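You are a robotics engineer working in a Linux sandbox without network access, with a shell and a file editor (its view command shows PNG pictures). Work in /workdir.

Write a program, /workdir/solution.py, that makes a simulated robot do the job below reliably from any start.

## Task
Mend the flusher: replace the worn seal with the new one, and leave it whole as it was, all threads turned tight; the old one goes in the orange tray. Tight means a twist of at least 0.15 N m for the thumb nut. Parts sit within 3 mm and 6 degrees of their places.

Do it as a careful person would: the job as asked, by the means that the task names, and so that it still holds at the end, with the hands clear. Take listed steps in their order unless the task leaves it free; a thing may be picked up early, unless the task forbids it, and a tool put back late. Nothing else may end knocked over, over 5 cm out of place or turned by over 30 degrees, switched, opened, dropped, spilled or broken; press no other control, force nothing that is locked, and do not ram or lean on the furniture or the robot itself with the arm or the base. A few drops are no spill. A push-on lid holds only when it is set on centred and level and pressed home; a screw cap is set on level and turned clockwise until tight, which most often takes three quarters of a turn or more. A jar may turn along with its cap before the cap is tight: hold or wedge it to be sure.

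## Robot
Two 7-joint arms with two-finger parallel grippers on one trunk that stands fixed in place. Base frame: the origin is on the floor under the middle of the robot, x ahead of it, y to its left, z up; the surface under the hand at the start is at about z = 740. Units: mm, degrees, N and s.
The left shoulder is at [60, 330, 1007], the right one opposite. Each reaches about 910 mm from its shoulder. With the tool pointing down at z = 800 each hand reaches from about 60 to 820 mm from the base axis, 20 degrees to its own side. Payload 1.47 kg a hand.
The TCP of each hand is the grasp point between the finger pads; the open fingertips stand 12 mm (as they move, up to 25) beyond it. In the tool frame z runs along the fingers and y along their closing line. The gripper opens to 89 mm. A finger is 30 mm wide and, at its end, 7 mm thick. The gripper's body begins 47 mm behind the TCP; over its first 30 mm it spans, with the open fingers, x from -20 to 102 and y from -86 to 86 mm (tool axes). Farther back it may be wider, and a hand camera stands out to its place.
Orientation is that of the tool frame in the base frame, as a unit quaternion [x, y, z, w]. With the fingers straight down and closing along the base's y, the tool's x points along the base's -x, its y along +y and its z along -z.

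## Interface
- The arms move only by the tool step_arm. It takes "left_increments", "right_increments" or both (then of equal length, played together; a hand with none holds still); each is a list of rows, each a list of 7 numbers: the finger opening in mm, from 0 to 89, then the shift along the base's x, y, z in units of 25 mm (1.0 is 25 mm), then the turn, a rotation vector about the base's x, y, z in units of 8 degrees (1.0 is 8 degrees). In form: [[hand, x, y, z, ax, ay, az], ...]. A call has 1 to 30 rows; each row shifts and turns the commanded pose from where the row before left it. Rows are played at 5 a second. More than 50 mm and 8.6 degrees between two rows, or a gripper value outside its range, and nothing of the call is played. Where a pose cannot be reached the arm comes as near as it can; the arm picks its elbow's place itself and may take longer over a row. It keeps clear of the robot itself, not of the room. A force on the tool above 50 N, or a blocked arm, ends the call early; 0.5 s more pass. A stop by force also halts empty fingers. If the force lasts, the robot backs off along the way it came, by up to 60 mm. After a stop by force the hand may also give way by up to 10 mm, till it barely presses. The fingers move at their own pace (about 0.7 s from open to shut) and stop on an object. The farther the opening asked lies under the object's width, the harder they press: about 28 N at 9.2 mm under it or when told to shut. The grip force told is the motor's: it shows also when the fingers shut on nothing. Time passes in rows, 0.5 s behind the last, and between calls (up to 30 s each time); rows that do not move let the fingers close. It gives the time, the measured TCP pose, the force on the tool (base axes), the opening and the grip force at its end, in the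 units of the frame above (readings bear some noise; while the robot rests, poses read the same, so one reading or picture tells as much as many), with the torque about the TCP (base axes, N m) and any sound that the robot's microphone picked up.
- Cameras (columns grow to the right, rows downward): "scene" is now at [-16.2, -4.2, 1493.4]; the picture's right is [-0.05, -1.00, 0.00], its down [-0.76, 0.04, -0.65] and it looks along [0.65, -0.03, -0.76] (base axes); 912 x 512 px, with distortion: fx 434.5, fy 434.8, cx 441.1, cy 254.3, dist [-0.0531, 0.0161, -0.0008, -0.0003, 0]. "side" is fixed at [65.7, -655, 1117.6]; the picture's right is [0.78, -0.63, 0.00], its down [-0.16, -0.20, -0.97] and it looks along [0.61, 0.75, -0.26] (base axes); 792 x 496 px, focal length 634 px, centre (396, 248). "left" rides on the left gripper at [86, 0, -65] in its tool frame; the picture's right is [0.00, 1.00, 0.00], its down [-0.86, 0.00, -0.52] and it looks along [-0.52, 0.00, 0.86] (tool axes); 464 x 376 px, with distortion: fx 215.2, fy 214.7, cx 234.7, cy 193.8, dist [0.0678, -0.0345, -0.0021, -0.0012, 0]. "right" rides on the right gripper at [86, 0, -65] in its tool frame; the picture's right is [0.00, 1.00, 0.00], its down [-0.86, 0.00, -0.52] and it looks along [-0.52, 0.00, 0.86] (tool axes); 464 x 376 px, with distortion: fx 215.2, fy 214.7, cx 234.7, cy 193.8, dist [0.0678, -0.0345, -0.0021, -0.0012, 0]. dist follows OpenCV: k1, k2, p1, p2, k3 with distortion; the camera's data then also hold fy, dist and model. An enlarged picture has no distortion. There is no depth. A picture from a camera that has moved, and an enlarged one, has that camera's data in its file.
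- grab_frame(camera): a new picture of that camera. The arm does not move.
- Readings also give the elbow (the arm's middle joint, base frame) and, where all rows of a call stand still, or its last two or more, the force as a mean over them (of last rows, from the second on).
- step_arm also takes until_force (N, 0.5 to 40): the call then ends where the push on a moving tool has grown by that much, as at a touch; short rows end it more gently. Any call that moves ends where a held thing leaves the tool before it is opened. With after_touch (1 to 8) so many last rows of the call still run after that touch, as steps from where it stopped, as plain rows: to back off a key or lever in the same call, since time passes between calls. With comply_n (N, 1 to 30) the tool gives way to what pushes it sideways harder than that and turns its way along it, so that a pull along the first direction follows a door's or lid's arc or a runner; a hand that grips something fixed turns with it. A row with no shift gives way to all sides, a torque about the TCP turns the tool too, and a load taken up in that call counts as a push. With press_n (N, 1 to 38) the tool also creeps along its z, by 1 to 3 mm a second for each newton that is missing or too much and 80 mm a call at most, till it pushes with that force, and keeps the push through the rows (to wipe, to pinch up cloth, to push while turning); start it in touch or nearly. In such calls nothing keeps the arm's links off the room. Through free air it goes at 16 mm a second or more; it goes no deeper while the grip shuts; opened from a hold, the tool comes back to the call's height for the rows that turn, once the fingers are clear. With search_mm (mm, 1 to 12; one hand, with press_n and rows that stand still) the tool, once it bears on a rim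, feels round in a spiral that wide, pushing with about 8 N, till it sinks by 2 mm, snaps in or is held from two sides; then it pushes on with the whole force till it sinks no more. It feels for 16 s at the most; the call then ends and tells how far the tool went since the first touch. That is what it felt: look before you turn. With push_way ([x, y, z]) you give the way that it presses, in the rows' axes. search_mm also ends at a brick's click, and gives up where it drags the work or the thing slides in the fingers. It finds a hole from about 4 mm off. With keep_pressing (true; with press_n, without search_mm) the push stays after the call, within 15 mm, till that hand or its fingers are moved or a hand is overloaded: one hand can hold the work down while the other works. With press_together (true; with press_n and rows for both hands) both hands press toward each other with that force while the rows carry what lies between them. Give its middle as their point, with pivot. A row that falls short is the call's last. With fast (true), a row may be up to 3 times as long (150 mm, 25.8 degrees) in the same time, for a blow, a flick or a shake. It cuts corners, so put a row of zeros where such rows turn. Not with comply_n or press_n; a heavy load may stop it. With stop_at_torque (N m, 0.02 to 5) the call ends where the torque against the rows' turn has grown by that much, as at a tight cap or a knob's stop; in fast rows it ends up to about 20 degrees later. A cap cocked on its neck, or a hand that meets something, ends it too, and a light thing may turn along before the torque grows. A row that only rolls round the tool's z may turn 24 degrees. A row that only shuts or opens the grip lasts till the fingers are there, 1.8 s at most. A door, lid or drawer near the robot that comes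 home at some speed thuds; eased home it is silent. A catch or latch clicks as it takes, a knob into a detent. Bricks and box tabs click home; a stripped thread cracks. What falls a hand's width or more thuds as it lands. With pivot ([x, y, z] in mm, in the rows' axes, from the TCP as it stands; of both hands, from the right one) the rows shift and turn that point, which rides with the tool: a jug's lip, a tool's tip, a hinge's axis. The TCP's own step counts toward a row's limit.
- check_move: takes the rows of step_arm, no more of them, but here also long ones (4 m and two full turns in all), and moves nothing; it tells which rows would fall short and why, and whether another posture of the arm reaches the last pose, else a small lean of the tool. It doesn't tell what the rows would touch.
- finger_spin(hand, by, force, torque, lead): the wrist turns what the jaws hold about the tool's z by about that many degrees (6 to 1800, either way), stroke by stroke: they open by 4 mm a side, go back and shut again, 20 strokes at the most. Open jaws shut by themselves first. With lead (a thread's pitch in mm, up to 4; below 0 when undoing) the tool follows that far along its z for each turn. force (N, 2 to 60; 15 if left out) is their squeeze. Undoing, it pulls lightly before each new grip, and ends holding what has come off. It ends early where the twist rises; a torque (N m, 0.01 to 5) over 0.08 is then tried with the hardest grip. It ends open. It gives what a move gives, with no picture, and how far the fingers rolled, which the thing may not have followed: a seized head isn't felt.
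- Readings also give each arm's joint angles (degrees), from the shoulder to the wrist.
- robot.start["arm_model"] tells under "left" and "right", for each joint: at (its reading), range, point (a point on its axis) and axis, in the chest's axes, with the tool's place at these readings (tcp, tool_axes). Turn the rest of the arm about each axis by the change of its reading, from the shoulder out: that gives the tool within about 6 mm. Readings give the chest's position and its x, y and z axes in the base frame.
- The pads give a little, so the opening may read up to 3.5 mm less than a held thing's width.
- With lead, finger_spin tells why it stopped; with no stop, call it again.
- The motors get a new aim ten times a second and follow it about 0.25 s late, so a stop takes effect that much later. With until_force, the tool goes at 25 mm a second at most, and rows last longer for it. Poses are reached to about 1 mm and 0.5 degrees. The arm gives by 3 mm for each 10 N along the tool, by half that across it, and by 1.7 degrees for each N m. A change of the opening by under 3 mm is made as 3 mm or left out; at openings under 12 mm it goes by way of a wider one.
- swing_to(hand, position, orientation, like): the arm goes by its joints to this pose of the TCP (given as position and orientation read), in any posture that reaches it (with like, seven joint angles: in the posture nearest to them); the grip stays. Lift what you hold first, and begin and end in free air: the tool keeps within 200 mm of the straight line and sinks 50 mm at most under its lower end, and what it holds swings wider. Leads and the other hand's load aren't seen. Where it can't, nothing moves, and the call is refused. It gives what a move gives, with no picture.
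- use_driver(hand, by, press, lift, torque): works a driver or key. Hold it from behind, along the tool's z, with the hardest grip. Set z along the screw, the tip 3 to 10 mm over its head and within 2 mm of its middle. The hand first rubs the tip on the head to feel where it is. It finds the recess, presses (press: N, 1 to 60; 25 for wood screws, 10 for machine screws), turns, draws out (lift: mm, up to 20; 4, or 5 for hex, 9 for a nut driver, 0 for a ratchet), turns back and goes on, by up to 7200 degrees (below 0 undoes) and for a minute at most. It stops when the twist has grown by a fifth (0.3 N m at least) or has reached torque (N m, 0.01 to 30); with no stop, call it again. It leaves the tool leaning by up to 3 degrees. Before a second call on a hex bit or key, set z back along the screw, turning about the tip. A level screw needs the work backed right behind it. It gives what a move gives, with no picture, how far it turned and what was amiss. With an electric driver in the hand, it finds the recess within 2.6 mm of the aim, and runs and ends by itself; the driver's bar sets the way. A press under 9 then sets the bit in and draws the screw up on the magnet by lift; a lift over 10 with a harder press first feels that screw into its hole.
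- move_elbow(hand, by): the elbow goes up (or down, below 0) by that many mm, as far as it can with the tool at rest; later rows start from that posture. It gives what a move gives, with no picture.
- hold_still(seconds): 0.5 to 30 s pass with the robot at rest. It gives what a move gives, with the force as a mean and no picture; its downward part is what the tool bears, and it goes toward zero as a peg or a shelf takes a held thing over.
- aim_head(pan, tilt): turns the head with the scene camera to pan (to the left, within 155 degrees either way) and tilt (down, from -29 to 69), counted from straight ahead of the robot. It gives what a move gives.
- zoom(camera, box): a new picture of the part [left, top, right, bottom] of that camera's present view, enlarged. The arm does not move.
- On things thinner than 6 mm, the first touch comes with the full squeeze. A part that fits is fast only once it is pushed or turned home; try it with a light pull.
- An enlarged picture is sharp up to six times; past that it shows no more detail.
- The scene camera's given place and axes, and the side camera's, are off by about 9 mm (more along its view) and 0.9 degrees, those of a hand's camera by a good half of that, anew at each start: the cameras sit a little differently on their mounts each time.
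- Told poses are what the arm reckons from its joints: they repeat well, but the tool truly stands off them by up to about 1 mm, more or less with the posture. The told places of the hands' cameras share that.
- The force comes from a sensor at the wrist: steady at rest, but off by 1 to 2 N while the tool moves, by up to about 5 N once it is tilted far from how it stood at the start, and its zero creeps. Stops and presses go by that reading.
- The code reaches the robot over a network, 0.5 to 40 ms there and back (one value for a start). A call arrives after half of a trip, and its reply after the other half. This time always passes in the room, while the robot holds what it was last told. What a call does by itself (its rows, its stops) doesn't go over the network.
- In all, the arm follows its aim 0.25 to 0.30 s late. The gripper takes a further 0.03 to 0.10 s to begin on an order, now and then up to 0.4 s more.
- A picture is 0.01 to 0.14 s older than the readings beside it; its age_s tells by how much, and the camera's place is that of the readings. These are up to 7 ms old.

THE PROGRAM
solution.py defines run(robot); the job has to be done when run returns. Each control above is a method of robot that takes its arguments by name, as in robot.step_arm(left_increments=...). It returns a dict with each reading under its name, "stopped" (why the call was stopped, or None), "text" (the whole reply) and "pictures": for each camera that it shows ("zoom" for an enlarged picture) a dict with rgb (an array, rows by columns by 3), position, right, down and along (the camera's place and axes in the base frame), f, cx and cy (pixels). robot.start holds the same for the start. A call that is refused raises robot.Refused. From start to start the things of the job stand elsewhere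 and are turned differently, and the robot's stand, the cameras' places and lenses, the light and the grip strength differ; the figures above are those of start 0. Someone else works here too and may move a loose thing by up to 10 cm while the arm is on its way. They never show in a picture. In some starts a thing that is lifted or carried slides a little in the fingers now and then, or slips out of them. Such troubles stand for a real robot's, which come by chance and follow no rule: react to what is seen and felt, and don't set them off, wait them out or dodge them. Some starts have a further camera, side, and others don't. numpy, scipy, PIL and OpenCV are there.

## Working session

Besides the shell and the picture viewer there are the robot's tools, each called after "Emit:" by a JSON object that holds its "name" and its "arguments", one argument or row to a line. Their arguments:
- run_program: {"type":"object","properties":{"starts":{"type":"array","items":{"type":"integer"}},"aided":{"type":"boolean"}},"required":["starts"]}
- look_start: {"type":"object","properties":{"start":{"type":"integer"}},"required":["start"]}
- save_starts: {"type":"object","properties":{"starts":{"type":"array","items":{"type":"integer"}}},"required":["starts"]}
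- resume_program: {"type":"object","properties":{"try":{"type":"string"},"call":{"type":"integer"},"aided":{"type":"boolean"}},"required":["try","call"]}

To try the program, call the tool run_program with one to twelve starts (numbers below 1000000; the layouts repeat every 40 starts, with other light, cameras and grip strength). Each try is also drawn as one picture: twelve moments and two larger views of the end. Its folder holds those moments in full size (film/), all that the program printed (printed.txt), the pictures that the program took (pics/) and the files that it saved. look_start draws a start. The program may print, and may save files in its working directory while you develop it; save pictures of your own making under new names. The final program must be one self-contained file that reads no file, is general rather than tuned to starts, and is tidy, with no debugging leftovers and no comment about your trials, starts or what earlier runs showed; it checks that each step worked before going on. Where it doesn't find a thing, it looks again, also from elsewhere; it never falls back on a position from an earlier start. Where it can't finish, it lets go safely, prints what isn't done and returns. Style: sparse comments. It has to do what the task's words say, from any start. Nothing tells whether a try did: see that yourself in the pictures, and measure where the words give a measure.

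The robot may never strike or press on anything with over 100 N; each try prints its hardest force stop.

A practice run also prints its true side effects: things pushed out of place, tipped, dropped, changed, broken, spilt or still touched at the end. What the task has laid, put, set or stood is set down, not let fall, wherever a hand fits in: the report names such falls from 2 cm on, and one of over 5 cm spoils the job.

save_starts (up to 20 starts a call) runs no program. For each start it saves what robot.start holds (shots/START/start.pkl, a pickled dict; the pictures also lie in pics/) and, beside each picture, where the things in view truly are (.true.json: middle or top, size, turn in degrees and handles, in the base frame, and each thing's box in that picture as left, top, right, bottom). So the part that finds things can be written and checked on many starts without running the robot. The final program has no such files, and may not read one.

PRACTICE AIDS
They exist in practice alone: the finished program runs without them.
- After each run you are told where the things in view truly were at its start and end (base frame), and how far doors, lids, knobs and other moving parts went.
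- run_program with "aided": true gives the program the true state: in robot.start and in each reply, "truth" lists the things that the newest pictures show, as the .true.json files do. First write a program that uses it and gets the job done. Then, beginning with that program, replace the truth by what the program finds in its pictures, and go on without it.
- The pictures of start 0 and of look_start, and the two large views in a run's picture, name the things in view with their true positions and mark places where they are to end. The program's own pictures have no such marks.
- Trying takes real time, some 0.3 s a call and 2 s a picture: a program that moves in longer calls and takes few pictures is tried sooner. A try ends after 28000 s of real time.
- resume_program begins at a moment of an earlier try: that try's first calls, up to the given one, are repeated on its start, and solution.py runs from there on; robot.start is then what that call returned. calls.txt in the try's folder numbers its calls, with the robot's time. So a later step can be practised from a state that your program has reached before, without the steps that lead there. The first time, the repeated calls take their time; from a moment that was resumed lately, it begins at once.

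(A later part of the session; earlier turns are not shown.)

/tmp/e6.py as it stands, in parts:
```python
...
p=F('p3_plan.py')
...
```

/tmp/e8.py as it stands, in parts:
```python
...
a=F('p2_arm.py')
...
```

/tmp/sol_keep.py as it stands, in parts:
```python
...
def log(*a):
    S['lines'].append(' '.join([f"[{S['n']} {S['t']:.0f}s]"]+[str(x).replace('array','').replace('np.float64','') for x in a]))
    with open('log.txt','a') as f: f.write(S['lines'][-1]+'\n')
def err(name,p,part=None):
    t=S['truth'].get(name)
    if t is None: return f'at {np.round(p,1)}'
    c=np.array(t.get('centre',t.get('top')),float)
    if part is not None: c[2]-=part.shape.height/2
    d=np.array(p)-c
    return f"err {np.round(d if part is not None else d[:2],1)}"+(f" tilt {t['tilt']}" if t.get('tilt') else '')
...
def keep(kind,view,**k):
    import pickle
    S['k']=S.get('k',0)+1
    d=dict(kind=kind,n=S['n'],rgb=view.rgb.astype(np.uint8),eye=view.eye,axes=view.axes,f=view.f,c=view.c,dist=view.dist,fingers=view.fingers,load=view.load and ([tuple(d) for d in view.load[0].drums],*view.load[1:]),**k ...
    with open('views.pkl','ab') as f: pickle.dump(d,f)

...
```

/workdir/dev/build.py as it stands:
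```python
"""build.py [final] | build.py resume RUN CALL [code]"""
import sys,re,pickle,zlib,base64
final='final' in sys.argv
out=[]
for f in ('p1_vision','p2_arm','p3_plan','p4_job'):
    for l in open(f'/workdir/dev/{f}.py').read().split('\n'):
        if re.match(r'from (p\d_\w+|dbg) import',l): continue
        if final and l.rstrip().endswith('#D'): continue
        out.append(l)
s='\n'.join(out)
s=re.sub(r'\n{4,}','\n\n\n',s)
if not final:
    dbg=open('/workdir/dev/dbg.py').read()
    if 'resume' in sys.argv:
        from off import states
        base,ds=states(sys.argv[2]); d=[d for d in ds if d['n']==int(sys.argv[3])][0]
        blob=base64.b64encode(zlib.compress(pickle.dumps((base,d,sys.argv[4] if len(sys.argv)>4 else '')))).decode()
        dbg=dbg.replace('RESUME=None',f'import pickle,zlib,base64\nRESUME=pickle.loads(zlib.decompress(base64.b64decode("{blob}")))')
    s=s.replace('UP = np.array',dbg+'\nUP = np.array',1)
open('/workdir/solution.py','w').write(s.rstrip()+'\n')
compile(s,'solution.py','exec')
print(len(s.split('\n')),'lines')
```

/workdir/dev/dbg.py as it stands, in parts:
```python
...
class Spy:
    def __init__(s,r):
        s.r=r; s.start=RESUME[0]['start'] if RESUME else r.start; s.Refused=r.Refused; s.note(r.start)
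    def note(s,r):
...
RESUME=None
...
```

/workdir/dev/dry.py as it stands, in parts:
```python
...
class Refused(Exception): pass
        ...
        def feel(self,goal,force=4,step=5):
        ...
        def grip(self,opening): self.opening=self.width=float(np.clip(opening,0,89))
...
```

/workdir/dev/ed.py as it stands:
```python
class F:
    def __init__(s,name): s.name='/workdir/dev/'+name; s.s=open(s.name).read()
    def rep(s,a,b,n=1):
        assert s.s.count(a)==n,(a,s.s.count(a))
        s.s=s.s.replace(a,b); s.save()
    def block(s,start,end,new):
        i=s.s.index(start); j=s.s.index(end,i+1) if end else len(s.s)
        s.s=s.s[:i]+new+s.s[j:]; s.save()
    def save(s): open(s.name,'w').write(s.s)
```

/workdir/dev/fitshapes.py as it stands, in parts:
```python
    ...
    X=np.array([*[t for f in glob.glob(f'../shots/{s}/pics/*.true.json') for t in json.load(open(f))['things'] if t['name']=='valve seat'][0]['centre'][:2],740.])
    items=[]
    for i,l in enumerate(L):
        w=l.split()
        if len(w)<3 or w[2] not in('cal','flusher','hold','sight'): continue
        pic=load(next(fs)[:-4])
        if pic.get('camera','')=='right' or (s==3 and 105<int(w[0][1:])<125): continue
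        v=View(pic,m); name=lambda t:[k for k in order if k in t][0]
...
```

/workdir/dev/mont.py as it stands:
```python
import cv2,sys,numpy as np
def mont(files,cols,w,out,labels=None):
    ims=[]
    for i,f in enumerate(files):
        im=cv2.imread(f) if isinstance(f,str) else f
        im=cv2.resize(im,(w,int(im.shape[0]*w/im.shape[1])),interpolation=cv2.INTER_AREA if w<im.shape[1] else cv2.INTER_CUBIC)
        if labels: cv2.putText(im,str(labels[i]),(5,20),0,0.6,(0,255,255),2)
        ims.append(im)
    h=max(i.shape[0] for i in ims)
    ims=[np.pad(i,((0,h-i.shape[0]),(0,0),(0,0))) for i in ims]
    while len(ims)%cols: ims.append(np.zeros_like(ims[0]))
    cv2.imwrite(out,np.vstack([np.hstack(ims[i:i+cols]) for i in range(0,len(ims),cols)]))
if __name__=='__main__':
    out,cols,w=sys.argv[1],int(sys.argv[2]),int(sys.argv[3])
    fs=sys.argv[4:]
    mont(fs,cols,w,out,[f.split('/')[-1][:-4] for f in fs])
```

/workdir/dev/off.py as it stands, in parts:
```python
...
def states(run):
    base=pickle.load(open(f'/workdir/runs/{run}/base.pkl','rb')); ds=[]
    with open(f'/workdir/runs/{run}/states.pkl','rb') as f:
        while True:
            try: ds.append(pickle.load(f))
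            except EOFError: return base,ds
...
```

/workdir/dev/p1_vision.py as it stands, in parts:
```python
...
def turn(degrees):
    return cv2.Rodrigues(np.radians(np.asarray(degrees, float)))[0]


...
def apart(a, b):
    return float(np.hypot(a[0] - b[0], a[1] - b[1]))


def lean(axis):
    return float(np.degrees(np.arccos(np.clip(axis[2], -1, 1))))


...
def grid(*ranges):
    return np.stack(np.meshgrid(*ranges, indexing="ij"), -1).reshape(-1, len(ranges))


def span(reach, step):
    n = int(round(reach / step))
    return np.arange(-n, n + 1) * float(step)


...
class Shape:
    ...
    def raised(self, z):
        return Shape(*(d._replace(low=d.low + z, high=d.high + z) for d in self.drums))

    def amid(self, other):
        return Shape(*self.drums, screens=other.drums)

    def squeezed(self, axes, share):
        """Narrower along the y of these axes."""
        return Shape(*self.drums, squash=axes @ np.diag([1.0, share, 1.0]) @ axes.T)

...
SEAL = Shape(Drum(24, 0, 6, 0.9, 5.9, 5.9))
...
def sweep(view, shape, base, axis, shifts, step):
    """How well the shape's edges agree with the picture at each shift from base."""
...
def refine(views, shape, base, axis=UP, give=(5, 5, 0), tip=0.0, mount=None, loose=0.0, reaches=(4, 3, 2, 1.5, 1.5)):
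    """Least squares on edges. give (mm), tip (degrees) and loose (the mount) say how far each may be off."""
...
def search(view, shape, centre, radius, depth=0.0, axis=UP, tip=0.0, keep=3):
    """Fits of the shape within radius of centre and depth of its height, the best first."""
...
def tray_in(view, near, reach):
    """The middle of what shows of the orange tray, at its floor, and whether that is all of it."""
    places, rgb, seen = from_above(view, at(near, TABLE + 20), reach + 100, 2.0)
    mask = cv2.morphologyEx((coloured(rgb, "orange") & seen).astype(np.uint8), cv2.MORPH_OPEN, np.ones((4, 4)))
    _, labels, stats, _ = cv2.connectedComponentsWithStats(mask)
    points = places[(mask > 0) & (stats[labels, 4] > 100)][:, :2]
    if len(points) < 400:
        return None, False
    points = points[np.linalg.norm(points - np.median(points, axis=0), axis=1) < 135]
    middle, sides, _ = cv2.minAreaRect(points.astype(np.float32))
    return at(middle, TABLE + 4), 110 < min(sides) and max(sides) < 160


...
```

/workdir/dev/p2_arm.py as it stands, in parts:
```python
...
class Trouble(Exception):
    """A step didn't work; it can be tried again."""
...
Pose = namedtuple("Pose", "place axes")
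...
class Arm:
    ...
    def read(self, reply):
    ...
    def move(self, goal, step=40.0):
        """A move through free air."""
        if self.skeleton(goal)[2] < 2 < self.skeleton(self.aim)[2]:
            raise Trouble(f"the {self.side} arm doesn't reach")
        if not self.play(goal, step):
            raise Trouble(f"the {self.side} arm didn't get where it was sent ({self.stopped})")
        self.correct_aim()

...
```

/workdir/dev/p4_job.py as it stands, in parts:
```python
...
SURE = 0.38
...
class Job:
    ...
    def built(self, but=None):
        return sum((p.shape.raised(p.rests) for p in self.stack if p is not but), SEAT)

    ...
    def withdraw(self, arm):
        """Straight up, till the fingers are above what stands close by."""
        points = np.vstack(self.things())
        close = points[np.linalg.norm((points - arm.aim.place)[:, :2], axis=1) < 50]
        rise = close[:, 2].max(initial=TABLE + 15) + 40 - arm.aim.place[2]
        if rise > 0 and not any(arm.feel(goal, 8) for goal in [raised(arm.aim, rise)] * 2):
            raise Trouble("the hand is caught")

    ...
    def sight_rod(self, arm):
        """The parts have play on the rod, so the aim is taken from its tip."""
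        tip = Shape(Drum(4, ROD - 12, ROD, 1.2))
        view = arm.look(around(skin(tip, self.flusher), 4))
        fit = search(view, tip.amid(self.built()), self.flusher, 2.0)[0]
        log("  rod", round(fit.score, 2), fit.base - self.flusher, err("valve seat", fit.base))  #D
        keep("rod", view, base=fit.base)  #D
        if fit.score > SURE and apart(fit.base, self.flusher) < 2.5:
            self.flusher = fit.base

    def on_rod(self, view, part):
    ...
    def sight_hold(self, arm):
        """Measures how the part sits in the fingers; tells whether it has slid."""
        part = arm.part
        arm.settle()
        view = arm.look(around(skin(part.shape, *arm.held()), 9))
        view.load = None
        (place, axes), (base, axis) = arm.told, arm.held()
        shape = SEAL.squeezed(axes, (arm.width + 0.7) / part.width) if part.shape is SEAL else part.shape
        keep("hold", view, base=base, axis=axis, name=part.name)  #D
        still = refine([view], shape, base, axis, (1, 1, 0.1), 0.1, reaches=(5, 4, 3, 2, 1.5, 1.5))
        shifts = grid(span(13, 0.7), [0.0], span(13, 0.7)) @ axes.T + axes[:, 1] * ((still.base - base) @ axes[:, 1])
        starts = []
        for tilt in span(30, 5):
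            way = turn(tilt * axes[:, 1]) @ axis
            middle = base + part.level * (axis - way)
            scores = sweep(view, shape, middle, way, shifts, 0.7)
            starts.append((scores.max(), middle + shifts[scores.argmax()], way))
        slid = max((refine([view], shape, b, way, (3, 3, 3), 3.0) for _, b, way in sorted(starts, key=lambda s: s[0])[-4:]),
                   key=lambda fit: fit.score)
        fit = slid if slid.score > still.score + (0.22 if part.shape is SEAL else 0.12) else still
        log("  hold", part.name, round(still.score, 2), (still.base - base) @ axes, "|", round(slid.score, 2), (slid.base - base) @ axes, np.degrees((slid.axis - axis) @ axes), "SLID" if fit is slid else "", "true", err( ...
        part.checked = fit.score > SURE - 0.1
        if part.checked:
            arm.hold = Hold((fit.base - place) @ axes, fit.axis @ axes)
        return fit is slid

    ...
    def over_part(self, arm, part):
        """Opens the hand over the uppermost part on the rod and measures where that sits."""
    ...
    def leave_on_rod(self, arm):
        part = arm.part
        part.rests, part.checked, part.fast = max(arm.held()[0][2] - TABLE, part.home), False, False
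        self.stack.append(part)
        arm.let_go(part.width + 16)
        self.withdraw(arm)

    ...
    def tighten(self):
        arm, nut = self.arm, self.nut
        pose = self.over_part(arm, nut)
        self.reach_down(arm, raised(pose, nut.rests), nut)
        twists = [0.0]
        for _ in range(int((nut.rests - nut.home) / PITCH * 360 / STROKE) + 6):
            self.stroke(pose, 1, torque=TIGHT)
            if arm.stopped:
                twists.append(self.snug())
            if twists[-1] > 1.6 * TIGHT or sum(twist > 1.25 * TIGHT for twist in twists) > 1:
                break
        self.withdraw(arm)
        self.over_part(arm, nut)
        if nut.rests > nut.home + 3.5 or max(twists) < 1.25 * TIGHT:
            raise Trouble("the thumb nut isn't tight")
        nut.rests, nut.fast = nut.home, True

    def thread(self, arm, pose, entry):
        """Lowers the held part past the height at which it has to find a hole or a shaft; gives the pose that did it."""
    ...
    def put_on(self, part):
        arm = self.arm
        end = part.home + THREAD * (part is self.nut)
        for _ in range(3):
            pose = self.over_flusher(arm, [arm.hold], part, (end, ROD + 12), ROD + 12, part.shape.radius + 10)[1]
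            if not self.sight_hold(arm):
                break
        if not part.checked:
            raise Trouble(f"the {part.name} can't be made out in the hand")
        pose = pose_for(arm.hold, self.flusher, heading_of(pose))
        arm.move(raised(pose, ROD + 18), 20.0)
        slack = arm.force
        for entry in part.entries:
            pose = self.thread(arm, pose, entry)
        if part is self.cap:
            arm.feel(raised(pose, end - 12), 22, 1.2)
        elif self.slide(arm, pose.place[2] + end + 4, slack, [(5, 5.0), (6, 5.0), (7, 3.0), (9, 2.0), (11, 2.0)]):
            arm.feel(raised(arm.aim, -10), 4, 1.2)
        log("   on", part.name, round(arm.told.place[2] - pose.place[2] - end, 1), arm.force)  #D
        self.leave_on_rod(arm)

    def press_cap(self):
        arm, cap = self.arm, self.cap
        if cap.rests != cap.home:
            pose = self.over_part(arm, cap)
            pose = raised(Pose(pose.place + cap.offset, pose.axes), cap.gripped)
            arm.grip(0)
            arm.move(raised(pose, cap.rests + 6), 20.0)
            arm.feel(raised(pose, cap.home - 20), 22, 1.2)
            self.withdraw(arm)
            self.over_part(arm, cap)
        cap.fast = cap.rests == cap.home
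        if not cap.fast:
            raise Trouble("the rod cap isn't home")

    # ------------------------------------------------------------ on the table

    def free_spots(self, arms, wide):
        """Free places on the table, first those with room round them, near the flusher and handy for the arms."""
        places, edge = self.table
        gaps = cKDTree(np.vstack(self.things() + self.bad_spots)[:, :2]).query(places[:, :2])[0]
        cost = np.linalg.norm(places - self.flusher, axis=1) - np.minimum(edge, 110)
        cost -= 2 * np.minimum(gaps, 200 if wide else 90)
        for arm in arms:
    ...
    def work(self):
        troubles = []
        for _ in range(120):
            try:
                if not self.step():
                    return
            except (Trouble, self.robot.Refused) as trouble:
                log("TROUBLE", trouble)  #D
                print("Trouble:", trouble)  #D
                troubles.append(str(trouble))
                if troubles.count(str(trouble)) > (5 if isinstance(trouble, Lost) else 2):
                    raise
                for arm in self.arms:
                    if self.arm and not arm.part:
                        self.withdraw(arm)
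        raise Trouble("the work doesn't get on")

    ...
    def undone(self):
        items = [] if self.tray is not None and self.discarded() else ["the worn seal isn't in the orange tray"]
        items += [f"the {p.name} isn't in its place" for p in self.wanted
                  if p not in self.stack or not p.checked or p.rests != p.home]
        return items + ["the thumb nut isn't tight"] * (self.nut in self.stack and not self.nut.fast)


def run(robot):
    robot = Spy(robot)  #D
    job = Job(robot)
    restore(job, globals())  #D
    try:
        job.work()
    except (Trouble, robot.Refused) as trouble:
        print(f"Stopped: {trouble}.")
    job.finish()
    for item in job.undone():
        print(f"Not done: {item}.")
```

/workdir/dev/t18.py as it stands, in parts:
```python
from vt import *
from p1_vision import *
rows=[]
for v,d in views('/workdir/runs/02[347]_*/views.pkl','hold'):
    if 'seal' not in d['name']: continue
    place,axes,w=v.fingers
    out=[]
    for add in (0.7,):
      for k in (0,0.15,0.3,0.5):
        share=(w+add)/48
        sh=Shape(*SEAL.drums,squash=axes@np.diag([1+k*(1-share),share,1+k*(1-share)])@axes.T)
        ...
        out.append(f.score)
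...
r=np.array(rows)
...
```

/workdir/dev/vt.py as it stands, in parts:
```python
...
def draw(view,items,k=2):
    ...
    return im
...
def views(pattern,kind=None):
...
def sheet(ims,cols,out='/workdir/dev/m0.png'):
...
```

```bash
cd /workdir/dev; sed -i 's/for add in (0.7,):/for add in (-0.3,0.7,1.4,2.1,2.8):/; s/for k in (0,0.15,0.3,0.5):/for k in (0,):/' t18.py; python3 t18.py; cat > t19.py <<'E'
from vt import *
from p1_vision import *
ims=[]
for pat in ('027_start91','027_start96','027_start103'):
  for v,d in views(f'/workdir/runs/{pat}/views.pkl','hold'):
    if d['name']!='new seal': continue
    place,axes,w=v.fingers
    sh=SEAL.squeezed(axes,(w+.7)/48)
    f=refine([v],sh,d['base'],d['axis'],(1,1,0.1),0.1,reaches=(5,4,3,2,1.5,1.5))
    print(pat,w,f.score); ims.append(draw(v,[(sh,f.base,f.axis)],1)); break
sheet(ims,3)
E
python3 t19.py
```

```text
1 42.4 43.1 [0.37 0.46 0.52 0.54 0.49] [0.21 0.22 0.25 0.34 0.35]
1 43.2 43.7 [0.42 0.54 0.56 0.5  0.44] [0.22 0.17 0.13 0.14 0.13]
1 43.7 44.4 [0.56 0.67 0.57 0.48 0.43] [0.49 0.58 0.47 0.41 0.38]
1 44.4 44.8 [0.57 0.62 0.5  0.43 0.37] [0.35 0.32 0.3  0.29 0.29]
0 42.3 43.2 [0.36 0.44 0.54 0.57 0.51] [0.27 0.34 0.42 0.49 0.42]
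0 43.2 43.9 [0.41 0.57 0.59 0.54 0.48] [0.31 0.45 0.5  0.46 0.41]
0 43.9 44.4 [0.52 0.63 0.54 0.47 0.41] [0.48 0.57 0.48 0.41 0.36]
0 44.4 44.9 [0.6  0.6  0.5  0.44 0.39] [0.52 0.55 0.46 0.41 0.36]
027_start91 42.4 0.3796314453039666
027_start96 42.9 0.4272924474428071
027_start103 44.3 0.6986829518914611
```

View /workdir/dev/m0.png

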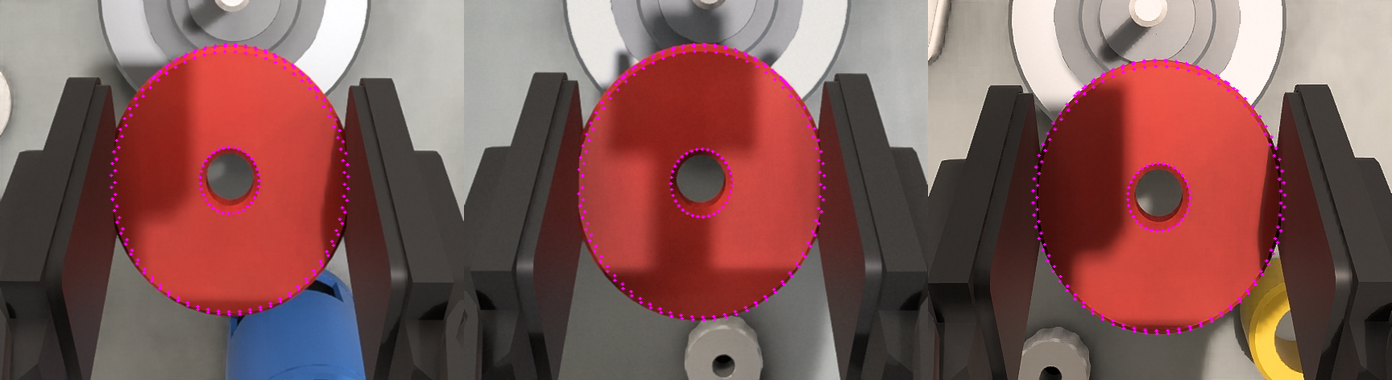

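```bash
cd /workdir/dev; cat > /tmp/e2.py <<'E'
from ed import F
f=F('p4_job.py')
f.rep('''SEAL.squeezed(axes, (arm.width + 0.7) / part.width) if''','''SEAL.squeezed(axes, max(arm.width / part.width, 0.932)) if''')
E
PYTHONPATH=. python3 /tmp/e2.py; cat > t18.py <<'E'
from vt import *
from p1_vision import *
for v,d in views('/workdir/runs/02[347]_*/views.pkl','hold'):
    if 'seal' not in d['name']: continue
    place,axes,w=v.fingers
    shape=SEAL.squeezed(axes,max(w/48,0.932)); base,axis=d['base'],d['axis']; view=v
    still = refine([view], shape, base, axis, (1, 1, 0.1), 0.1, reaches=(5, 4, 3, 2, 1.5, 1.5))
    shifts = grid(span(13, 0.7), [0.0], span(13, 0.7)) @ axes.T + axes[:, 1] * ((still.base - base) @ axes[:, 1])
    starts = []
    for tilt in span(30, 5):
        way = turn(tilt * axes[:, 1]) @ axis
        middle = base + 3 * (axis - way)
        scores = sweep(view, shape, middle, way, shifts, 0.7)
        starts.append((scores.max(), middle + shifts[scores.argmax()], way))
    slid = max((refine([view], shape, b, way, (3, 3, 3), 3.0) for _, b, way in sorted(starts, key=lambda s: s[0])[-4:]), key=lambda fit: fit.score)
    if slid.score-still.score>0.1 or still.score<0.45: print(d['file'],d['name'],w,round(still.score,2),round(slid.score,2),slid.base-base,lean(slid.axis).__round__(1))
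E
python3 t18.py
```

```text
023_start40 worn seal 44.1 0.6 0.71 [0.21 0.23 0.35] 3.5
023_start44 new seal 44.5 0.65 0.79 [ 0.02 -1.53  0.49] 2.1
023_start49 new seal 44.8 0.64 0.78 [ 0.06 -0.74  0.87] 0.7
023_start55 new seal 42.9 0.51 0.71 [ 0.26 -0.13  1.27] 2.6
023_start55 new seal 42.9 0.49 0.69 [-0.62  0.14 -1.66] 3.0
023_start57 new seal 43.5 0.61 0.73 [0.09 0.51 0.42] 2.6
023_start58 new seal 42.9 0.25 0.6 [-0.88  1.39  0.81] 0.9
023_start60 new seal 44.3 0.6 0.72 [-0.12 -1.17  0.49] 2.2
024_start50 worn seal 43.0 0.46 0.68 [ 0.17 -0.95  1.55] 4.2
024_start53 worn seal 43.6 0.51 0.62 [ 0.04 -0.04  0.56] 2.8
024_start53 new seal 43.6 0.65 0.77 [-0.21 -1.61  0.23] 2.3
024_start62 new seal 43.5 0.15 0.3 [ 1.43 -1.17  9.01] 9.1
024_start62 new seal 43.5 0.65 0.77 [-0.41  0.1   0.19] 2.5
024_start66 new seal 43.5 0.52 0.67 [1.14 0.79 1.68] 2.7
024_start68 worn seal 43.2 0.55 0.66 [0.01 0.31 0.13] 3.3
024_start72 new seal 44.4 0.33 0.81 [ 1.96  0.9  -0.49] 2.4
027_start103 worn seal 43.9 0.6 0.7 [ 0.22 -0.78 -0.03] 4.1
027_start105 worn seal 44.4 0.59 0.71 [0.4  0.67 0.47] 2.6
027_start91 new seal 42.4 0.4 0.7 [-1.16  0.04 -2.8 ] 3.9
027_start96 worn seal 44.8 0.6 0.71 [0.39 0.2  0.75] 1.5
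027_start96 new seal 42.9 0.58 0.71 [0.13 0.69 0.86] 2.8
```

```bash
cd /workdir/dev; cat dry.py; grep -h "TROUBLE" /workdir/runs/02[2-7]_*/log.txt | sed 's/.*TROUBLE//' | sort | uniq -c | sort -rn
```

```text
"""Planning-only simulation with perfect perception and random mishaps."""
import sys,pickle,time,traceback
import p4_job,dbg,p2_arm
from p4_job import *
np.set_printoptions(precision=0,suppress=True,linewidth=200)
L=pickle.load(open('layouts.pkl','rb'))
class Refused(Exception): pass
def simulate(s,seed=0,mishaps=0.0,verbose=False):
    lay=L[s]; rng=np.random.default_rng(seed*100+s); notes=[]; say=(lambda *a:print('   ',*a)) if verbose else (lambda *a:None)
    def note(*a): notes.append(' '.join(map(str,a))); say(*a)
    p4_job.log=lambda *a: note(*a) if a[0]=='TROUBLE' else None
    p4_job.save_state=lambda job:None; p4_job.keep=lambda *a,**k:None; p4_job.print=lambda *a:None
    class R: start=lay['start']
    R.Refused=Refused
    true={}; stats=dict(moves=0,length=0.0,low=99,picks=0)
    def drop(arm):
        part=arm.part; b=arm.held()[0]
        for _ in range(200):
            spot=at(b+rng.normal(0,35,3),TABLE); axes=part.tumbles(); axis=UP if not axes or rng.random()<0.4 else axes[rng.integers(len(axes))] if rng.random()<0.8 else axes[-1]
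            base=part.resting(spot,axis)
            if cKDTree(np.vstack(job.things())).query(skin(part.shape,base,axis))[0].min()>7 and spot[0]>310: break
        else: return
        true[part]=(base,axis); arm.width=0; note('drop',part.name,base,np.round(axis*10))
    class A(Arm):
        def play(self,goal,step,**o):
            n=np.linalg.norm(goal.place-self.aim.place); stats['moves']+=1; stats['length']+=n
            if self.skeleton(goal)[2]<0: note('UNREACHABLE',goal.place)
            fell=self.part and n>60 and apart(goal.place,self.aim.place)>30 and rng.random()<mishaps
            if fell: self.told=between(self.aim,goal,rng.random()); drop(self)
            self.aim=self.told=goal; self.stopped=''
            self.check_hold(); return True
        def feel(self,goal,force=4,step=5):
            if self.part and apart(self.held()[0],job.flusher)>20:
                floor=TABLE+4*(apart(self.held()[0],job.tray)<50)
                z=skin(self.part.shape,goal.place+goal.axes@self.hold.base,goal.axes@self.hold.axis)[:,2].min()
                if z<floor-0.5: self.play(raised(goal,floor-z),1); return False
            if self.part and apart(self.held()[0],job.flusher)<20:
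                z=(goal.place+goal.axes@self.hold.base)[2]-TABLE-self.part.home
                if z<-0.5: self.play(raised(goal,-z),1); return False
            return self.play(goal,step)
        def grip(self,opening): self.opening=self.width=float(np.clip(opening,0,89))
        def let_go(self,opening):
            if self.part: 
                b,a=self.held(); true[self.part]=(b,a if abs(a[2])<0.9 else UP*np.sign(a[2]))
            Arm.let_go(self,opening)
        def lift_elbow(self): pass
        def swing(self,goal): self.aim=self.told=goal; self.joints=np.array(self.easy_posture(goal)); self.fell_short=False
        def look(self,points=None): return 'view'
    p4_job.Arm=A
    class J(Job):
        def survey(self):
            for arm in self.arms: arm.swing(self.aside(arm))
            places=grid(np.arange(290,1100,20.0),np.arange(-700,700,20.0),[TABLE]); edge=np.minimum(places[:,0]-280,700-np.abs(places[:,1]))
            self.settle(lay['flusher'],lay['seal'],lay['tray'],(places,edge),lay['board'])
            true[self.new]=(lay['seal'],UP)
        def calibrate(self,arm,shape,guess,axis=UP):
            top=skin(shape,guess,axis)[:,2].max(); n=0
            for swing,height in((0,80),(50,35),(-50,35),(0,35),(25,60)):
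                pose=self.vantage(arm,at(guess,top+height),swing)
                if pose is not None and n<4: self.travel(arm,pose); n+=1
            if n>=3: arm.calibrated=True
            else: note('poor calibration',n)
            if arm is not self.arm: note('second arm')
            return guess
        def close_on(self,arm,part,base,axis=UP):
            arm.width=part.width; arm.opening=part.width-12; arm.part,arm.hold=part,part.held_at(arm.told,base,axis); stats['picks']+=1
            say('grip',arm.side,part.name,base,'tilt',round(tilt_of(UP@arm.told.axes)),'swing',round((heading_of(arm.told)-arm.heading(base)+180)%360-180))
        def sight_flusher(self,arm): return 'view'
        def sight_rod(self,arm): pass
        def feel_floor(self,arm,pose,part): self.reach_down(arm,pose,part)
        def on_rod(self,view,part): return self.flusher+part.home*UP if part not in true or apart(true[part][0],self.flusher)<10 else None
        def sight_hold(self,arm): return False
        def sight_part(self,arm,part):
            b,a=true[part]
            if apart(b,part.base)>30: part.lose(part.base); raise Lost('moved '+part.name)
            part.base,part.axis=b,a
        def spot_part(self,view,part,near,radius,axes,floors):
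            if apart(true[part][0],near)<radius: part.base,part.axis=true[part]; return True
        def unscrew(self,pose): self.close_on(self.arm,self.nut,self.flusher+self.nut.home*UP)
        def tighten(self): self.over_part(self.arm,self.nut); self.nut.fast=True
        def set_down(self,arm,place):
            part=arm.part; Job.set_down(self,arm,place); say('down',arm.side,part.name,place,np.round(part.axis*10))
            if part is not self.worn and rng.random()<mishaps/2:
                for _ in range(50):
                    b=true[part][0]+at(rng.uniform(-70,70,2),0)
                    if cKDTree(np.vstack(self.things([part]))).query(skin(part.shape,b,true[part][1]))[0].min()>10 and b[0]>310:
                        true[part]=(b,true[part][1]); note('shifted',part.name,b); break
    job=J(R); p4_job.tray_in=lambda *a:(job.tray,True)
    t0=time.time(); end='ok'
    try: job.work()
    except Trouble as t:
        end='FAIL '+str(t)
        if verbose=='job': return job
    except Exception: end='CRASH '+traceback.format_exc()
    try: job.finish()
    except Exception: end+=' CRASH '+traceback.format_exc()
    return f"{s}/{seed} {end} picks {stats['picks']} len {stats['length']/1000:.0f} cpu {time.time()-t0:.0f} {[n for n in notes if not n.startswith(('TROUBLE','second'))][-3:] if end!='ok' or not mishaps else [n for n in notes if n.startswith(('TROUBLE','UNREACH','poor')) and 'left the' not in n and 'moved' not in n]}"
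if __name__=='__main__':
    from multiprocessing import Pool
    starts=eval(sys.argv[1]); mis=float(sys.argv[2]) if len(sys.argv)>2 else 0; seed=eval(sys.argv[3]) if len(sys.argv)>3 else 0
    if isinstance(starts,int): print(simulate(starts,seed,mis,True))
    else:
        with Pool(2) as p:
            for r in p.starmap(simulate,[(s,k,mis) for s in starts for k in ([seed] if isinstance(seed,int) else seed)],1): print(r[:520])
      4  the rod cap has left the hand
      4  the lift tube has left the hand
      3  the left arm didn't get where it was sent (fell short)
      3  the fingers met something on the way to the worn seal
      2  the thumb nut has left the hand
      2  the lift tube isn't where it was
      1  the worn seal has left the hand
      1  the thumb nut isn't tight
      1  the new seal isn't where it was
      1  the new seal can't be made out in the hand
      1  the float isn't where it was
```

```bash
cd /workdir/runs; python3 - <<'E'
import glob,re
for d in sorted(glob.glob('0[12]*_*')):
    try: L=open(d+'/log.txt').read().split('\n'); T={int(l.split()[0]):l for l in open(d+'/trace.txt')}
    except: continue
    for i,l in enumerate(L):
        m=re.match(r'\[(\d+) \d+s\] TROUBLE the (.*) has left the hand',l)
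        if m:
            n=int(m.group(1)); t=T.get(n,'')
            nxt=[x for x in L[i:i+12] if 'spot '+m.group(2) in x and '(' in x or 'level '+m.group(2) in x]
            print(d[:3],d[9:],m.group(2),re.search(r' d\[.*?\] p\[.*?\]',t).group(0) if t else '',nxt[0].split(m.group(2))[1][:70] if nxt else None)
E
```

```text
018 22 float  d[  0.2   0.3 -90.1] p[568.7, 29.9, 834.2]  150 1 (0.76, (0.0), ([0., 0., 1.]), 'err [-0.1  0.1  0. ]')
019 16 float  d[ 74.2 -65.5  37.5] p[538.2, 243.2, 894.9]  150 1 (0.84, (0.0), ([0., 0., 1.]), 'err [0.8 1.3 0. ]')
019 27 float  d[  0.1  -0.1 -89.9] p[489.9, 190.1, 819.4]  150 1 (0.79, (0.0), ([0., 0., 1.]), 'err [-0.7 -1.1  0. ]')
019 34 lift tube  d[0. 0. 0.] p[730.2, -288.7, 787.2]  150 1 (0.64, (0.0), ([0., 0., 1.]), 'err [-0.7 -0.4  0. ]')
020 25 float  d[0. 0. 0.] p[632.0, 289.5, 772.3]  150 1 (0.76, (0.0), ([0., 0., 1.]), 'err [-0.6 -1.   0. ]')
020 29 worn seal  d[ -32.5 -139.2  -40.1] p[659.5, -38.2, 895.8]  150 1 (0.68, (4.0), ([0., 0., 1.]), 'err [ 0.5 -0.1  4. ]')
020 29 worn seal  d[0. 0. 0.] p[706.0, -6.3, 774.4]  150 1 (0.64, (4.0), ([0., 0., 1.]), 'err [-1.  -0.8  4. ]')
020 29 worn seal  d[0. 0. 0.] p[707.5, -6.3, 774.3]  150 1 (0.65, (4.0), ([0., 0., 1.]), 'err [-1.2 -1.3  4. ]')
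020 29 worn seal  d[0. 0. 0.] p[706.3, -6.9, 774.2]  150 1 (0.66, (4.0), ([0., 0., 1.]), 'err [-0.7 -1.9  4. ]')
020 29 worn seal  d[0. 0. 0.] p[707.4, -5.6, 774.1]  150 1 (0.62, (4.0), ([0., 0., 1.]), 'err [-0.9 -1.4  4. ]')
020 29 worn seal  d[0. 0. 0.] p[709.0, -7.6, 774.2] None
020 34 rod cap  d[0. 0. 0.] p[652.0, -49.7, 767.9]  150 1 (0.74, (0.0), ([0., 0., 1.]), 'err [ 1.6 -1.1 -0.5]')
022 37 lift tube  d[0. 0. 0.] p[409.9, 129.7, 789.0]  150 1 (0.62, (0.0), ([0., 0., 1.]), 'err [-0.   0.5  0. ]')
023 40 rod cap  d[ 0.  0. 19.] p[621.0, 203.2, 923.4]  0.55 0.65 [ 0.2 -0.4  1.6] AWAY
023 47 lift tube  d[ 0.  0. 90.] p[510.1, 10.3, 886.9]  150 1 (0.62, (0.0), ([0., 0., 1.]), 'err [-0.3  0.1  0. ]')
023 60 thumb nut  d[0. 0. 0.] p[589.2, 50.3, 768.1]  150 1 (0.76, (0.0), ([0., 0., 1.]), 'err [ 1.4 -0.6  0. ]')
024 53 lift tube  d[ -27.8   73.4 -126.8] p[437.7, 156.5, 950.3]  150 1 (0.69, (0.0), ([0., 0., 1.]), 'err [-0.2 -0.8  0. ]')
024 54 worn seal  d[   9.4 -142.7  -36.9] p[659.1, -55.9, 887.7]  150 1 (0.72, (0.0), ([0., 0., 1.]), 'err [ 0.9 -0.1  0. ] tilt 180')
024 71 rod cap  d[ 0.  0. 30.] p[550.0, 91.5, 797.3]  150 25 (0.55, (0.0), ([ 0.9, -0.3,  0. ]), 'err [-0.1 -1.4  0.1] tilt
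024 71 rod cap  d[ 0.  0. 90.] p[439.1, 43.6, 887.6]  150 1 (0.69, (0.0), ([0., 0., 1.]), 'err [-0.4 -1.2 -0.5]')
026 81 rod cap  d[0. 0. 0.] p[490.9, 90.3, 768.4]  150 1 (0.76, (0.0), ([0., 0., 1.]), 'err [-0.3 -0.3 -0.5]')
027 114 lift tube  d[140.  153.9  38. ] p[443.2, -388.3, 933.3]  150 1 (0.53, (0.0), ([0., 0., 1.]), 'err [-0.4  0.2  0. ]')
027 114 thumb nut  d[ 94.7 145.   38.2] p[511.2, -375.7, 912.8]  150 1 (0.76, (0.0), ([0., 0., 1.]), 'err [-0.7  0.3  0. ]')
```

```bash
cd /workdir/runs; for s in 027_start103 027_start96; do n=$(grep -m1 "grip rod cap" $s/log.txt | sed 's/\[\([0-9]*\) .*/\1/'); awk -v n=$n '$1>=n && $1<=n+2' $s/trace.txt | sed 's/j\[.*\] \(None\|stopped\)/\1/' | cut -c1-260; n=$(grep "on rod cap" $s/log.txt | tail -1| sed 's/\[\([0-9]*\) .*/\1/'); awk -v n=$n '$1>=n-1 && $1<=n+1' $s/trace.txt | sed 's/j\[.*\] \(None\|stopped\)/\1/' | cut -c1-300;  done; grep -h "on rod cap" 02[2-7]_*/log.txt | awk '{print $6}' | sort -n | tr '\n' ' '; echo; grep -h "level rod cap" 027_*/log.txt | cut -c1-90 | tail -8; cat 0*/log.txt | grep -io "sound[^']*\|heard[^']*\|click[^']*\|thud[^']*" | sort | uniq -c; grep "STEP" 027_start103/log.txt | tail -4
```

```text
21 33.6 step_arm left n1 g10 d[0. 0. 0.] p[580.9, 223.7, 903.9] F[0.1, 0.3, 0.6] T[-0.05, 0.06, 0.0] w22.0 None []
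22 35.4 step_arm left n6 g10 d[ 0.  0. 30.] p[580.9, 224.2, 934.6] F[0.0, 0.1, -0.4] T[-0.01, 0.0, -0.01] w22.0 None ['heard: pop']
23 36.8 step_arm left n4 g10 d[-68.2 -85.4   0. ] p[512.4, 139.1, 934.1] F[0.5, 0.4, -0.5] T[-0.05, 0.07, 0.0] w22.0 None []
433 960.8 step_arm left n6 g10 d[ 0.  0. -7.] p[583.0, 223.2, 907.9] F[0.2, -0.2, 0.2] T[0.05, 0.14, 0.0] w22.0 None []
434 964.4 step_arm left n15 g10 d[  0.   0. -17.] p[583.5, 223.1, 901.6] F[-6.1, 1.1, 15.9] T[0.12, 0.29, 0.02] w22.0 None ['heard: snap']
435 965.8 step_arm left n1 g38 d[0. 0. 0.] p[583.5, 223.1, 901.5] F[0.9, -0.2, 0.4] T[0.03, 0.15, 0.0] w38.2 None []
21 38.0 step_arm left n1 g10 d[0. 0. 0.] p[707.8, 109.0, 904.9] F[1.2, 1.6, 1.1] T[-0.08, 0.09, 0.0] w22.0 None []
22 39.7 step_arm left n6 g10 d[ 0.  0. 30.] p[707.1, 108.5, 934.2] F[0.3, 0.1, -0.2] T[-0.03, 0.04, 0.0] w22.0 None ['heard: pop']
23 41.3 step_arm left n4 g10 d[-57.9  90.8   0. ] p[649.5, 198.9, 934.4] F[0.1, 0.1, -0.2] T[-0.01, 0.0, -0.01] w22.0 None []
407 885.6 step_arm left n6 g10 d[ 0.  0. -7.] p[706.7, 108.9, 908.0] F[0.2, 0.3, 0.0] T[0.0, 0.04, -0.01] w22.0 None []
408 889.2 step_arm left n15 g10 d[  0.   0. -17.] p[706.9, 109.4, 903.3] F[-7.8, 2.8, 15.2] T[0.06, 0.13, -0.03] w22.0 None ['heard: snap']
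409 890.5 step_arm left n1 g38 d[0. 0. 0.] p[707.1, 109.5, 902.5] F[0.1, -0.1, -0.5] T[0.02, 0.02, -0.01] w38.0 None []
-4.1 -3.2 -3.0 -2.9 -2.9 -2.5 -2.5 -2.4 -2.1 -2.0 -2.0 -1.9 -1.9 -1.8 -1.8 -1.7 -1.4 -1.4 -1.3 -1.3 -1.3 -1.1 -1.0 -0.8 -0.8 -0.8 -0.7 -0.7 -0.7 -0.6 -0.6 -0.5 -0.3 -0.3 -0.2 -0.2 -0.2 -0.2 -0.1 -0.1 -0.1 -0.1 -0.1 -0.0 0.0 0.0 0.0 0.1 0.1 0.1 0.1 0.2 0.2 
[19 32s]   level rod cap 0.67 0.67 [ 0.4 -0.1  0.4] home
[419 923s]   level rod cap 0.7 0.71 [-0.   0.3  0.4] home
[18 30s]   level rod cap 0.66 0.71 [ 0.6 -0.1  0.9] home
[417 917s]   level rod cap 0.7 0.73 [ 1.3 -0.1  0.5] home
[18 34s]   level rod cap 0.62 0.65 [ 0.5 -0.2  0.8] home
[416 902s]   level rod cap 0.63 0.66 [ 0.8 -0.   0.8] home
[18 32s]   level rod cap 0.63 0.64 [ 0.5 -0.2  0.7] home
[404 906s]   level rod cap 0.62 0.62 [-0.6 -0.   0.1] home
    111 heard: pop
     78 heard: snap
      6 heard: thud
[424 952s] STEP ['thumb nut'] ['rod cap']
[437 969s] STEP ['rod cap'] []
[443 979s] STEP ['rod cap'] []
[443 979s] STEP ['rod cap'] []
```

```bash
cd /workdir/runs; for d in 02[2-7]_*; do [ -f $d/trace.txt ] && echo -n "$(grep -c 'heard: pop' $d/trace.txt)$(grep -c 'heard: snap' $d/trace.txt) "; done; echo; grep -H "heard: thud" 0*/trace.txt | cut -c1-110; grep -n "\.text" /workdir/dev/p*.py; grep -h "heard: snap" 02[2-7]*/trace.txt | sed 's/.* F\[\([^]]*\)\].*\] \(None\|stopped[^[]*\).*/\1 \2/' | cut -c1-60 | awk '{print $3,$4}' | sort -n | tr '\n' ';'
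```

```text
11 11 11 11 11 11 11 11 11 11 11 11 11 11 11 11 10 11 11 11 11 11 11 11 11 11 11 11 11 11 11 11 11 11 11 11 11 11 11 11 11 11 11 11 11 11 11 11 11 11 11 11 11 11 
019_start16/trace.txt:239 557.0 step_arm left n4 g32 d[ 74.2 -65.5  37.5] p[538.2, 243.2, 894.9] F[-0.5, 0.4, 
020_start29/trace.txt:157 418.7 step_arm left n30 g36 d[ -32.5 -139.2  -40.1] p[659.5, -38.2, 895.8] F[0.2, -0
024_start53/trace.txt:163 442.4 step_arm right n30 g12 d[ -27.8   73.4 -126.8] p[437.7, 156.5, 950.3] F[0.5, -
024_start54/trace.txt:163 438.6 step_arm left n30 g36 d[   9.4 -142.7  -36.9] p[659.1, -55.9, 887.7] F[0.3, 0.
027_start114/trace.txt:262 610.1 step_arm right n8 g12 d[140.  153.9  38. ] p[443.2, -388.3, 933.3] F[0.3, 0.1
027_start114/trace.txt:365 760.1 step_arm right n7 g17 d[ 94.7 145.   38.2] p[511.2, -375.7, 912.8] F[0.9, -0.
/workdir/dev/p2_arm.py:89:        self.text = reply["text"]
0.0 stopped;0.5 stopped;1.1 stopped;12.9 None;13.5 None;14.2 None;14.3 None;14.4 None;14.5 None;14.6 None;14.6 None;14.7 None;14.9 None;15.0 None;15.2 None;15.3 None;15.3 None;15.4 None;15.5 None;15.6 None;15.6 None;15.8 None;15.9 None;15.9 None;15.9 None;15.9 None;16.0 None;16.2 None;16.2 None;16.3 None;16.3 None;16.4 None;16.4 None;16.5 None;16.5 None;16.6 None;16.9 None;17.0 None;17.2 None;17.3 None;17.3 None;17.5 None;18.4 None;18.5 None;18.7 None;18.8 None;19.0 None;19.0 None;19.3 None;19.3 None;19.4 None;19.8 None;20.7 None;
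```

```bash
cd /workdir/runs; for d in 02[2-7]_*; do [ -f $d/trace.txt ] && [ $(grep -c 'heard: snap' $d/trace.txt) = 0 ] && { echo $d; tail -22 $d/log.txt | cut -c1-150; tail -12 $d/trace.txt | sed 's/j\[.*\] \(None\|stopped\)/\1/' | cut -c1-200; }; done
```

```text
023_start54
[162 419s]   flusher 25 [0.51, 0.49, 0.43] err [ 8.4 -0.7] tilt 7
[164 420s]   flusher 4 [0.43, 0.31, 0.3] err [5.6 0.1] tilt 7
[164 420s]   flusher 4 [0.28, 0.23, 0.21] err [ 5.4 -0.3] tilt 7
[164 420s]   flusher 4 [0.43, 0.25, 0.25] err [2.3 0.2] tilt 7
[165 420s]   flusher 25 [0.5, 0.5, 0.45] err [5.9 0.1] tilt 7
[166 420s]   rod 0.24 [-2.  -0.5  0. ] err [ 3.8 -0.4] tilt 7
[166 420s]   level worn seal 0.55 0.63 [-3.2  0.3  4.2] home
[168 426s] TROUBLE the fingers met something on the way to the worn seal
[169 430s] STEP ['worn seal'] []
[171 431s]   flusher 4 [0.4, 0.37, 0.27] err [ 5.5 -0.1] tilt 7
[171 431s]   flusher 4 [0.28, 0.27, 0.26] err [ 5.5 -0.2] tilt 7
[171 431s]   flusher 4 [0.46, 0.24, 0.24] err [ 2.2 -0. ] tilt 7
[172 431s]   rod 0.21 [2.  1.1 0. ] err [4.2 1.1] tilt 7
[172 431s]   level worn seal 0.46 0.6 [0.2 0.3 4. ] AWAY
[174 437s] TROUBLE the fingers met something on the way to the worn seal
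[175 441s] STEP ['worn seal'] []
[177 442s]   flusher 4 [0.4, 0.29, 0.29] err [5.8 0. ] tilt 7
[177 442s]   flusher 4 [0.31, 0.27, 0.18] err [2.6 0.4] tilt 7
[177 442s]   flusher 4 [0.6, 0.35, 0.34] err [2.6 0.5] tilt 7
[178 442s]   rod 0.24 [-3.4 -0.2  0. ] err [-0.8  0.3] tilt 7
[178 442s]   level worn seal 0.45 0.61 [ 0.  -0.   4.3] AWAY
[180 448s] TROUBLE the fingers met something on the way to the worn seal
168 426.3 step_arm left n24 g64 d[  -0.1   -0.  -116.4] p[573.1, 378.9, 841.3] F[-1.1, 0.2, 0.7] T[-0.02, 0.02, 0.01] w63.6 stopped in row 20 (left hand): the force on the tool changed by as much as w
169 430.2 step_arm left n17 g64 d[ 0.   0.  84.7] p[572.7, 379.0, 926.6] F[0.2, 0.1, 0.2] T[-0.02, 0.05, 0.01] w64.0 None []
170 431.0 step_arm left n1 g64 d[-0.  -0.   1.6] p[572.6, 379.1, 927.7] F[0.4, -0.1, 0.6] T[0.0, 0.1, 0.03] w63.6 None []
173 432.3 step_arm left n1 g64 d[-3.6 -0.2  0. ] p[569.3, 378.4, 927.7] F[0.1, 0.1, 0.5] T[-0.04, 0.06, 0.01] w63.6 None []
174 437.0 step_arm left n23 g64 d[  -0.     0.  -112.6] p[569.7, 378.7, 839.4] F[0.3, -0.1, 0.4] T[0.01, 0.08, 0.03] w63.6 stopped in row 21 (left hand): the force on the tool changed by as much as wa
175 441.1 step_arm left n18 g64 d[ 0.   0.  86.6] p[569.6, 378.9, 926.2] F[0.1, 0.0, 0.2] T[0.0, 0.03, 0.01] w63.6 None []
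176 441.9 step_arm left n1 g64 d[-0.   0.   1.6] p[569.8, 379.0, 927.2] F[0.4, 0.0, 0.3] T[-0.01, 0.08, 0.01] w63.6 None []
179 443.0 step_arm left n1 g64 d[0.3 0.3 0. ] p[569.8, 379.0, 927.1] F[0.3, 0.0, 0.3] T[-0.01, 0.07, 0.02] w63.6 None []
180 447.6 step_arm left n23 g64 d[  -0.   -0. -112.] p[570.1, 379.0, 839.6] F[0.5, -0.1, 0.4] T[0.0, 0.1, 0.02] w63.6 stopped in row 20 (left hand): the force on the tool changed by as much as was ask
181 451.8 step_arm left n18 g64 d[ 0.   0.  86.4] p[569.8, 378.9, 925.6] F[0.4, 0.1, 0.6] T[-0.03, 0.1, 0.0] w63.6 None []
182 453.6 step_arm left n6 g64 d[-59.9  17.8 206. ] p[509.4, 397.0, 1130.7] F[0.4, -0.1, 0.0] T[0.01, 0.07, 0.03] w63.6 None []
183 455.2 step_arm left n5 g64 d[-179.6   53.3    0.3] p[329.5, 450.2, 1132.6] F[0.4, -0.2, 0.9] T[0.03, 0.07, 0.01] w64.0 None []
```

```bash
cd /workdir/dev; cat > /tmp/e3.py <<'E'
from ed import F
f=F('p4_job.py')
f.rep('''        log("   on", part.name, round(arm.told.place[2] - pose.place[2] - end, 1), arm.force)  #D
        self.leave_on_rod(arm)
''','''        log("   on", part.name, round(arm.told.place[2] - pose.place[2] - end, 1), arm.force)  #D
        snapped = part is self.cap and "snap" in arm.text
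        self.leave_on_rod(arm)
        part.fast = snapped
''')
f.block('    def press_cap(self):','    # ------------------------------------------------------------ on the table','''    def press_cap(self):
        """A push with shut fingers, for a cap that wasn't heard to snap on."""
        arm, cap = self.arm, self.cap
        pose = self.over_part(arm, cap)
        pose = raised(Pose(pose.place + cap.offset, pose.axes), cap.gripped)
        arm.grip(0)
        arm.move(raised(pose, cap.rests + 8), 20.0)
        pushed = not arm.feel(raised(pose, cap.home - 16), 22, 1.2)
        self.withdraw(arm)
        self.over_part(arm, cap)
        cap.fast = pushed and cap.rests == cap.home
        if not cap.fast:
            raise Trouble("the rod cap doesn't go home")

''')
f.rep('''        fit = search(view, tip.amid(self.built()), self.flusher, 2.0)[0]
        log("  rod", round(fit.score, 2), fit.base - self.flusher, err("valve seat", fit.base))  #D
        keep("rod", view, base=fit.base)  #D
        if fit.score > SURE and apart(fit.base, self.flusher) < 2.5:
            self.flusher = fit.base
''','''        fits = search(view, tip.amid(self.built()), self.flusher, 2.0)
        log("  rod", *[(round(fit.score, 2), fit.base - self.flusher, err("valve seat", fit.base)) for fit in fits[:1]])  #D
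        if fits and fits[0].score > SURE and apart(fits[0].base, self.flusher) < 2.5:
            self.flusher = fits[0].base
''')
f.rep('''                print("Trouble:", trouble)  #D
''','')
f.rep('''                    raise
                for arm in self.arms:
''','''                    raise
                print(f"Trying again: {trouble}.")
                for arm in self.arms:
''')
f.rep('''        nut.rests, nut.fast = nut.home, True
''','''        nut.rests, nut.fast = nut.home, True
        print(f"The thumb nut is tight at {max(twists):.2f} N m.")
''')
f.rep('''        return items + ["the thumb nut isn't tight"] * (self.nut in self.stack and not self.nut.fast)
''','''        return items + [f"the {p.name} isn't tight" for p in (self.nut, self.cap) if p in self.stack and not p.fast]
''')
f.rep('''    except (Trouble, robot.Refused) as trouble:
        print(f"Stopped: {trouble}.")
''','''    except Exception as trouble:
        log(__import__("traceback").format_exc())  #D
        print(f"Stopped: {trouble}.")
''')
f=F('p1_vision.py')
f.rep('''    if len(points) < 400:
        return None, False
    points = points[np.linalg.norm(points - np.median(points, axis=0), axis=1) < 135]
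''','''    if len(points):
        points = points[np.linalg.norm(points - np.median(points, axis=0), axis=1) < 135]
    if len(points) < 400:
        return None, False
''')
f=F('dry.py')
f.rep('''        def tighten(self):''','''        def press_cap(self): self.cap.fast=True
        def tighten(self):''')
E
PYTHONPATH=. python3 /tmp/e3.py; OMP_NUM_THREADS=1 timeout 500 python3 dry.py 'range(2)'; grep STEP ../runs/027_start103/log.txt | tail -22 | tr '\n' ';'
```

```text
0/0 ok picks 12 len 11 cpu 2 []
1/0 ok picks 12 len 10 cpu 3 []
[184 483s] STEP [] ['worn seal'];[198 511s] STEP [] [];[211 541s] STEP [] ['new seal'];[224 563s] STEP ['new seal'] [];[227 563s] STEP ['new seal'] [];[235 580s] STEP ['new seal'] ['lift tube'];[249 600s] STEP ['lift tube'] [];[252 601s] STEP ['lift tube'] [];[259 614s] STEP ['lift tube'] ['float'];[274 635s] STEP ['float'] [];[277 636s] STEP ['float'] [];[284 646s] STEP ['float'] ['valve cage'];[301 671s] STEP ['valve cage'] [];[304 671s] STEP ['valve cage'] [];[311 684s] STEP ['valve cage'] ['thumb nut'];[324 699s] STEP ['thumb nut'] [];[327 700s] STEP ['thumb nut'] [];[417 940s] STEP ['thumb nut'] [];[424 952s] STEP ['thumb nut'] ['rod cap'];[437 969s] STEP ['rod cap'] [];[443 979s] STEP ['rod cap'] [];[443 979s] STEP ['rod cap'] [];
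```

```bash
cd /workdir/dev; python3 - <<'E'
from ed import F
f=F('build.py')
f.rep('''        base,ds=states(sys.argv[2]); d=[d for d in ds if d['n']==int(sys.argv[3])][0]
        blob=base64.b64encode(zlib.compress(pickle.dumps((base,d,sys.argv[4] if len(sys.argv)>4 else '')))).decode()
''','''        items=[]
        for run,calls in zip(sys.argv[2].split('+'),sys.argv[3].split('+')):
            base,ds=states(run)
            items+=[(base,[d for d in ds if d['n']==int(c)][0],sys.argv[4] if len(sys.argv)>4 else '') for c in calls.split(',')]
        blob=base64.b64encode(zlib.compress(pickle.dumps(items))).decode()
''')
f=F('dbg.py')
f.rep('''        s.r=r; s.start=RESUME[0]['start'] if RESUME else r.start;''','''        global RESUME
        if isinstance(RESUME,list): RESUME=min(RESUME,key=lambda x:sum(np.linalg.norm(a['told'][0]-r.start[k+'_position'])+abs(a['width']-r.start[k+'_gripper_width']) for k,a in x[1]['arms'].items()))
        s.r=r; s.start=RESUME[0]['start'] if RESUME else r.start;''')
E
python3 build.py resume 027_start103 424 '
cap=job.cap
pose = job.over_flusher(arm,[arm.hold],cap,(cap.home,ROD+12),ROD+12,21)[1]
job.sight_hold(arm)
pose = pose_for(arm.hold, job.flusher, heading_of(pose)); arm.move(raised(pose,ROD+18),20.0)
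job.thread(arm,pose,ROD)
job.leave_on_rod(arm)
'
```

```text
1704 lines
```

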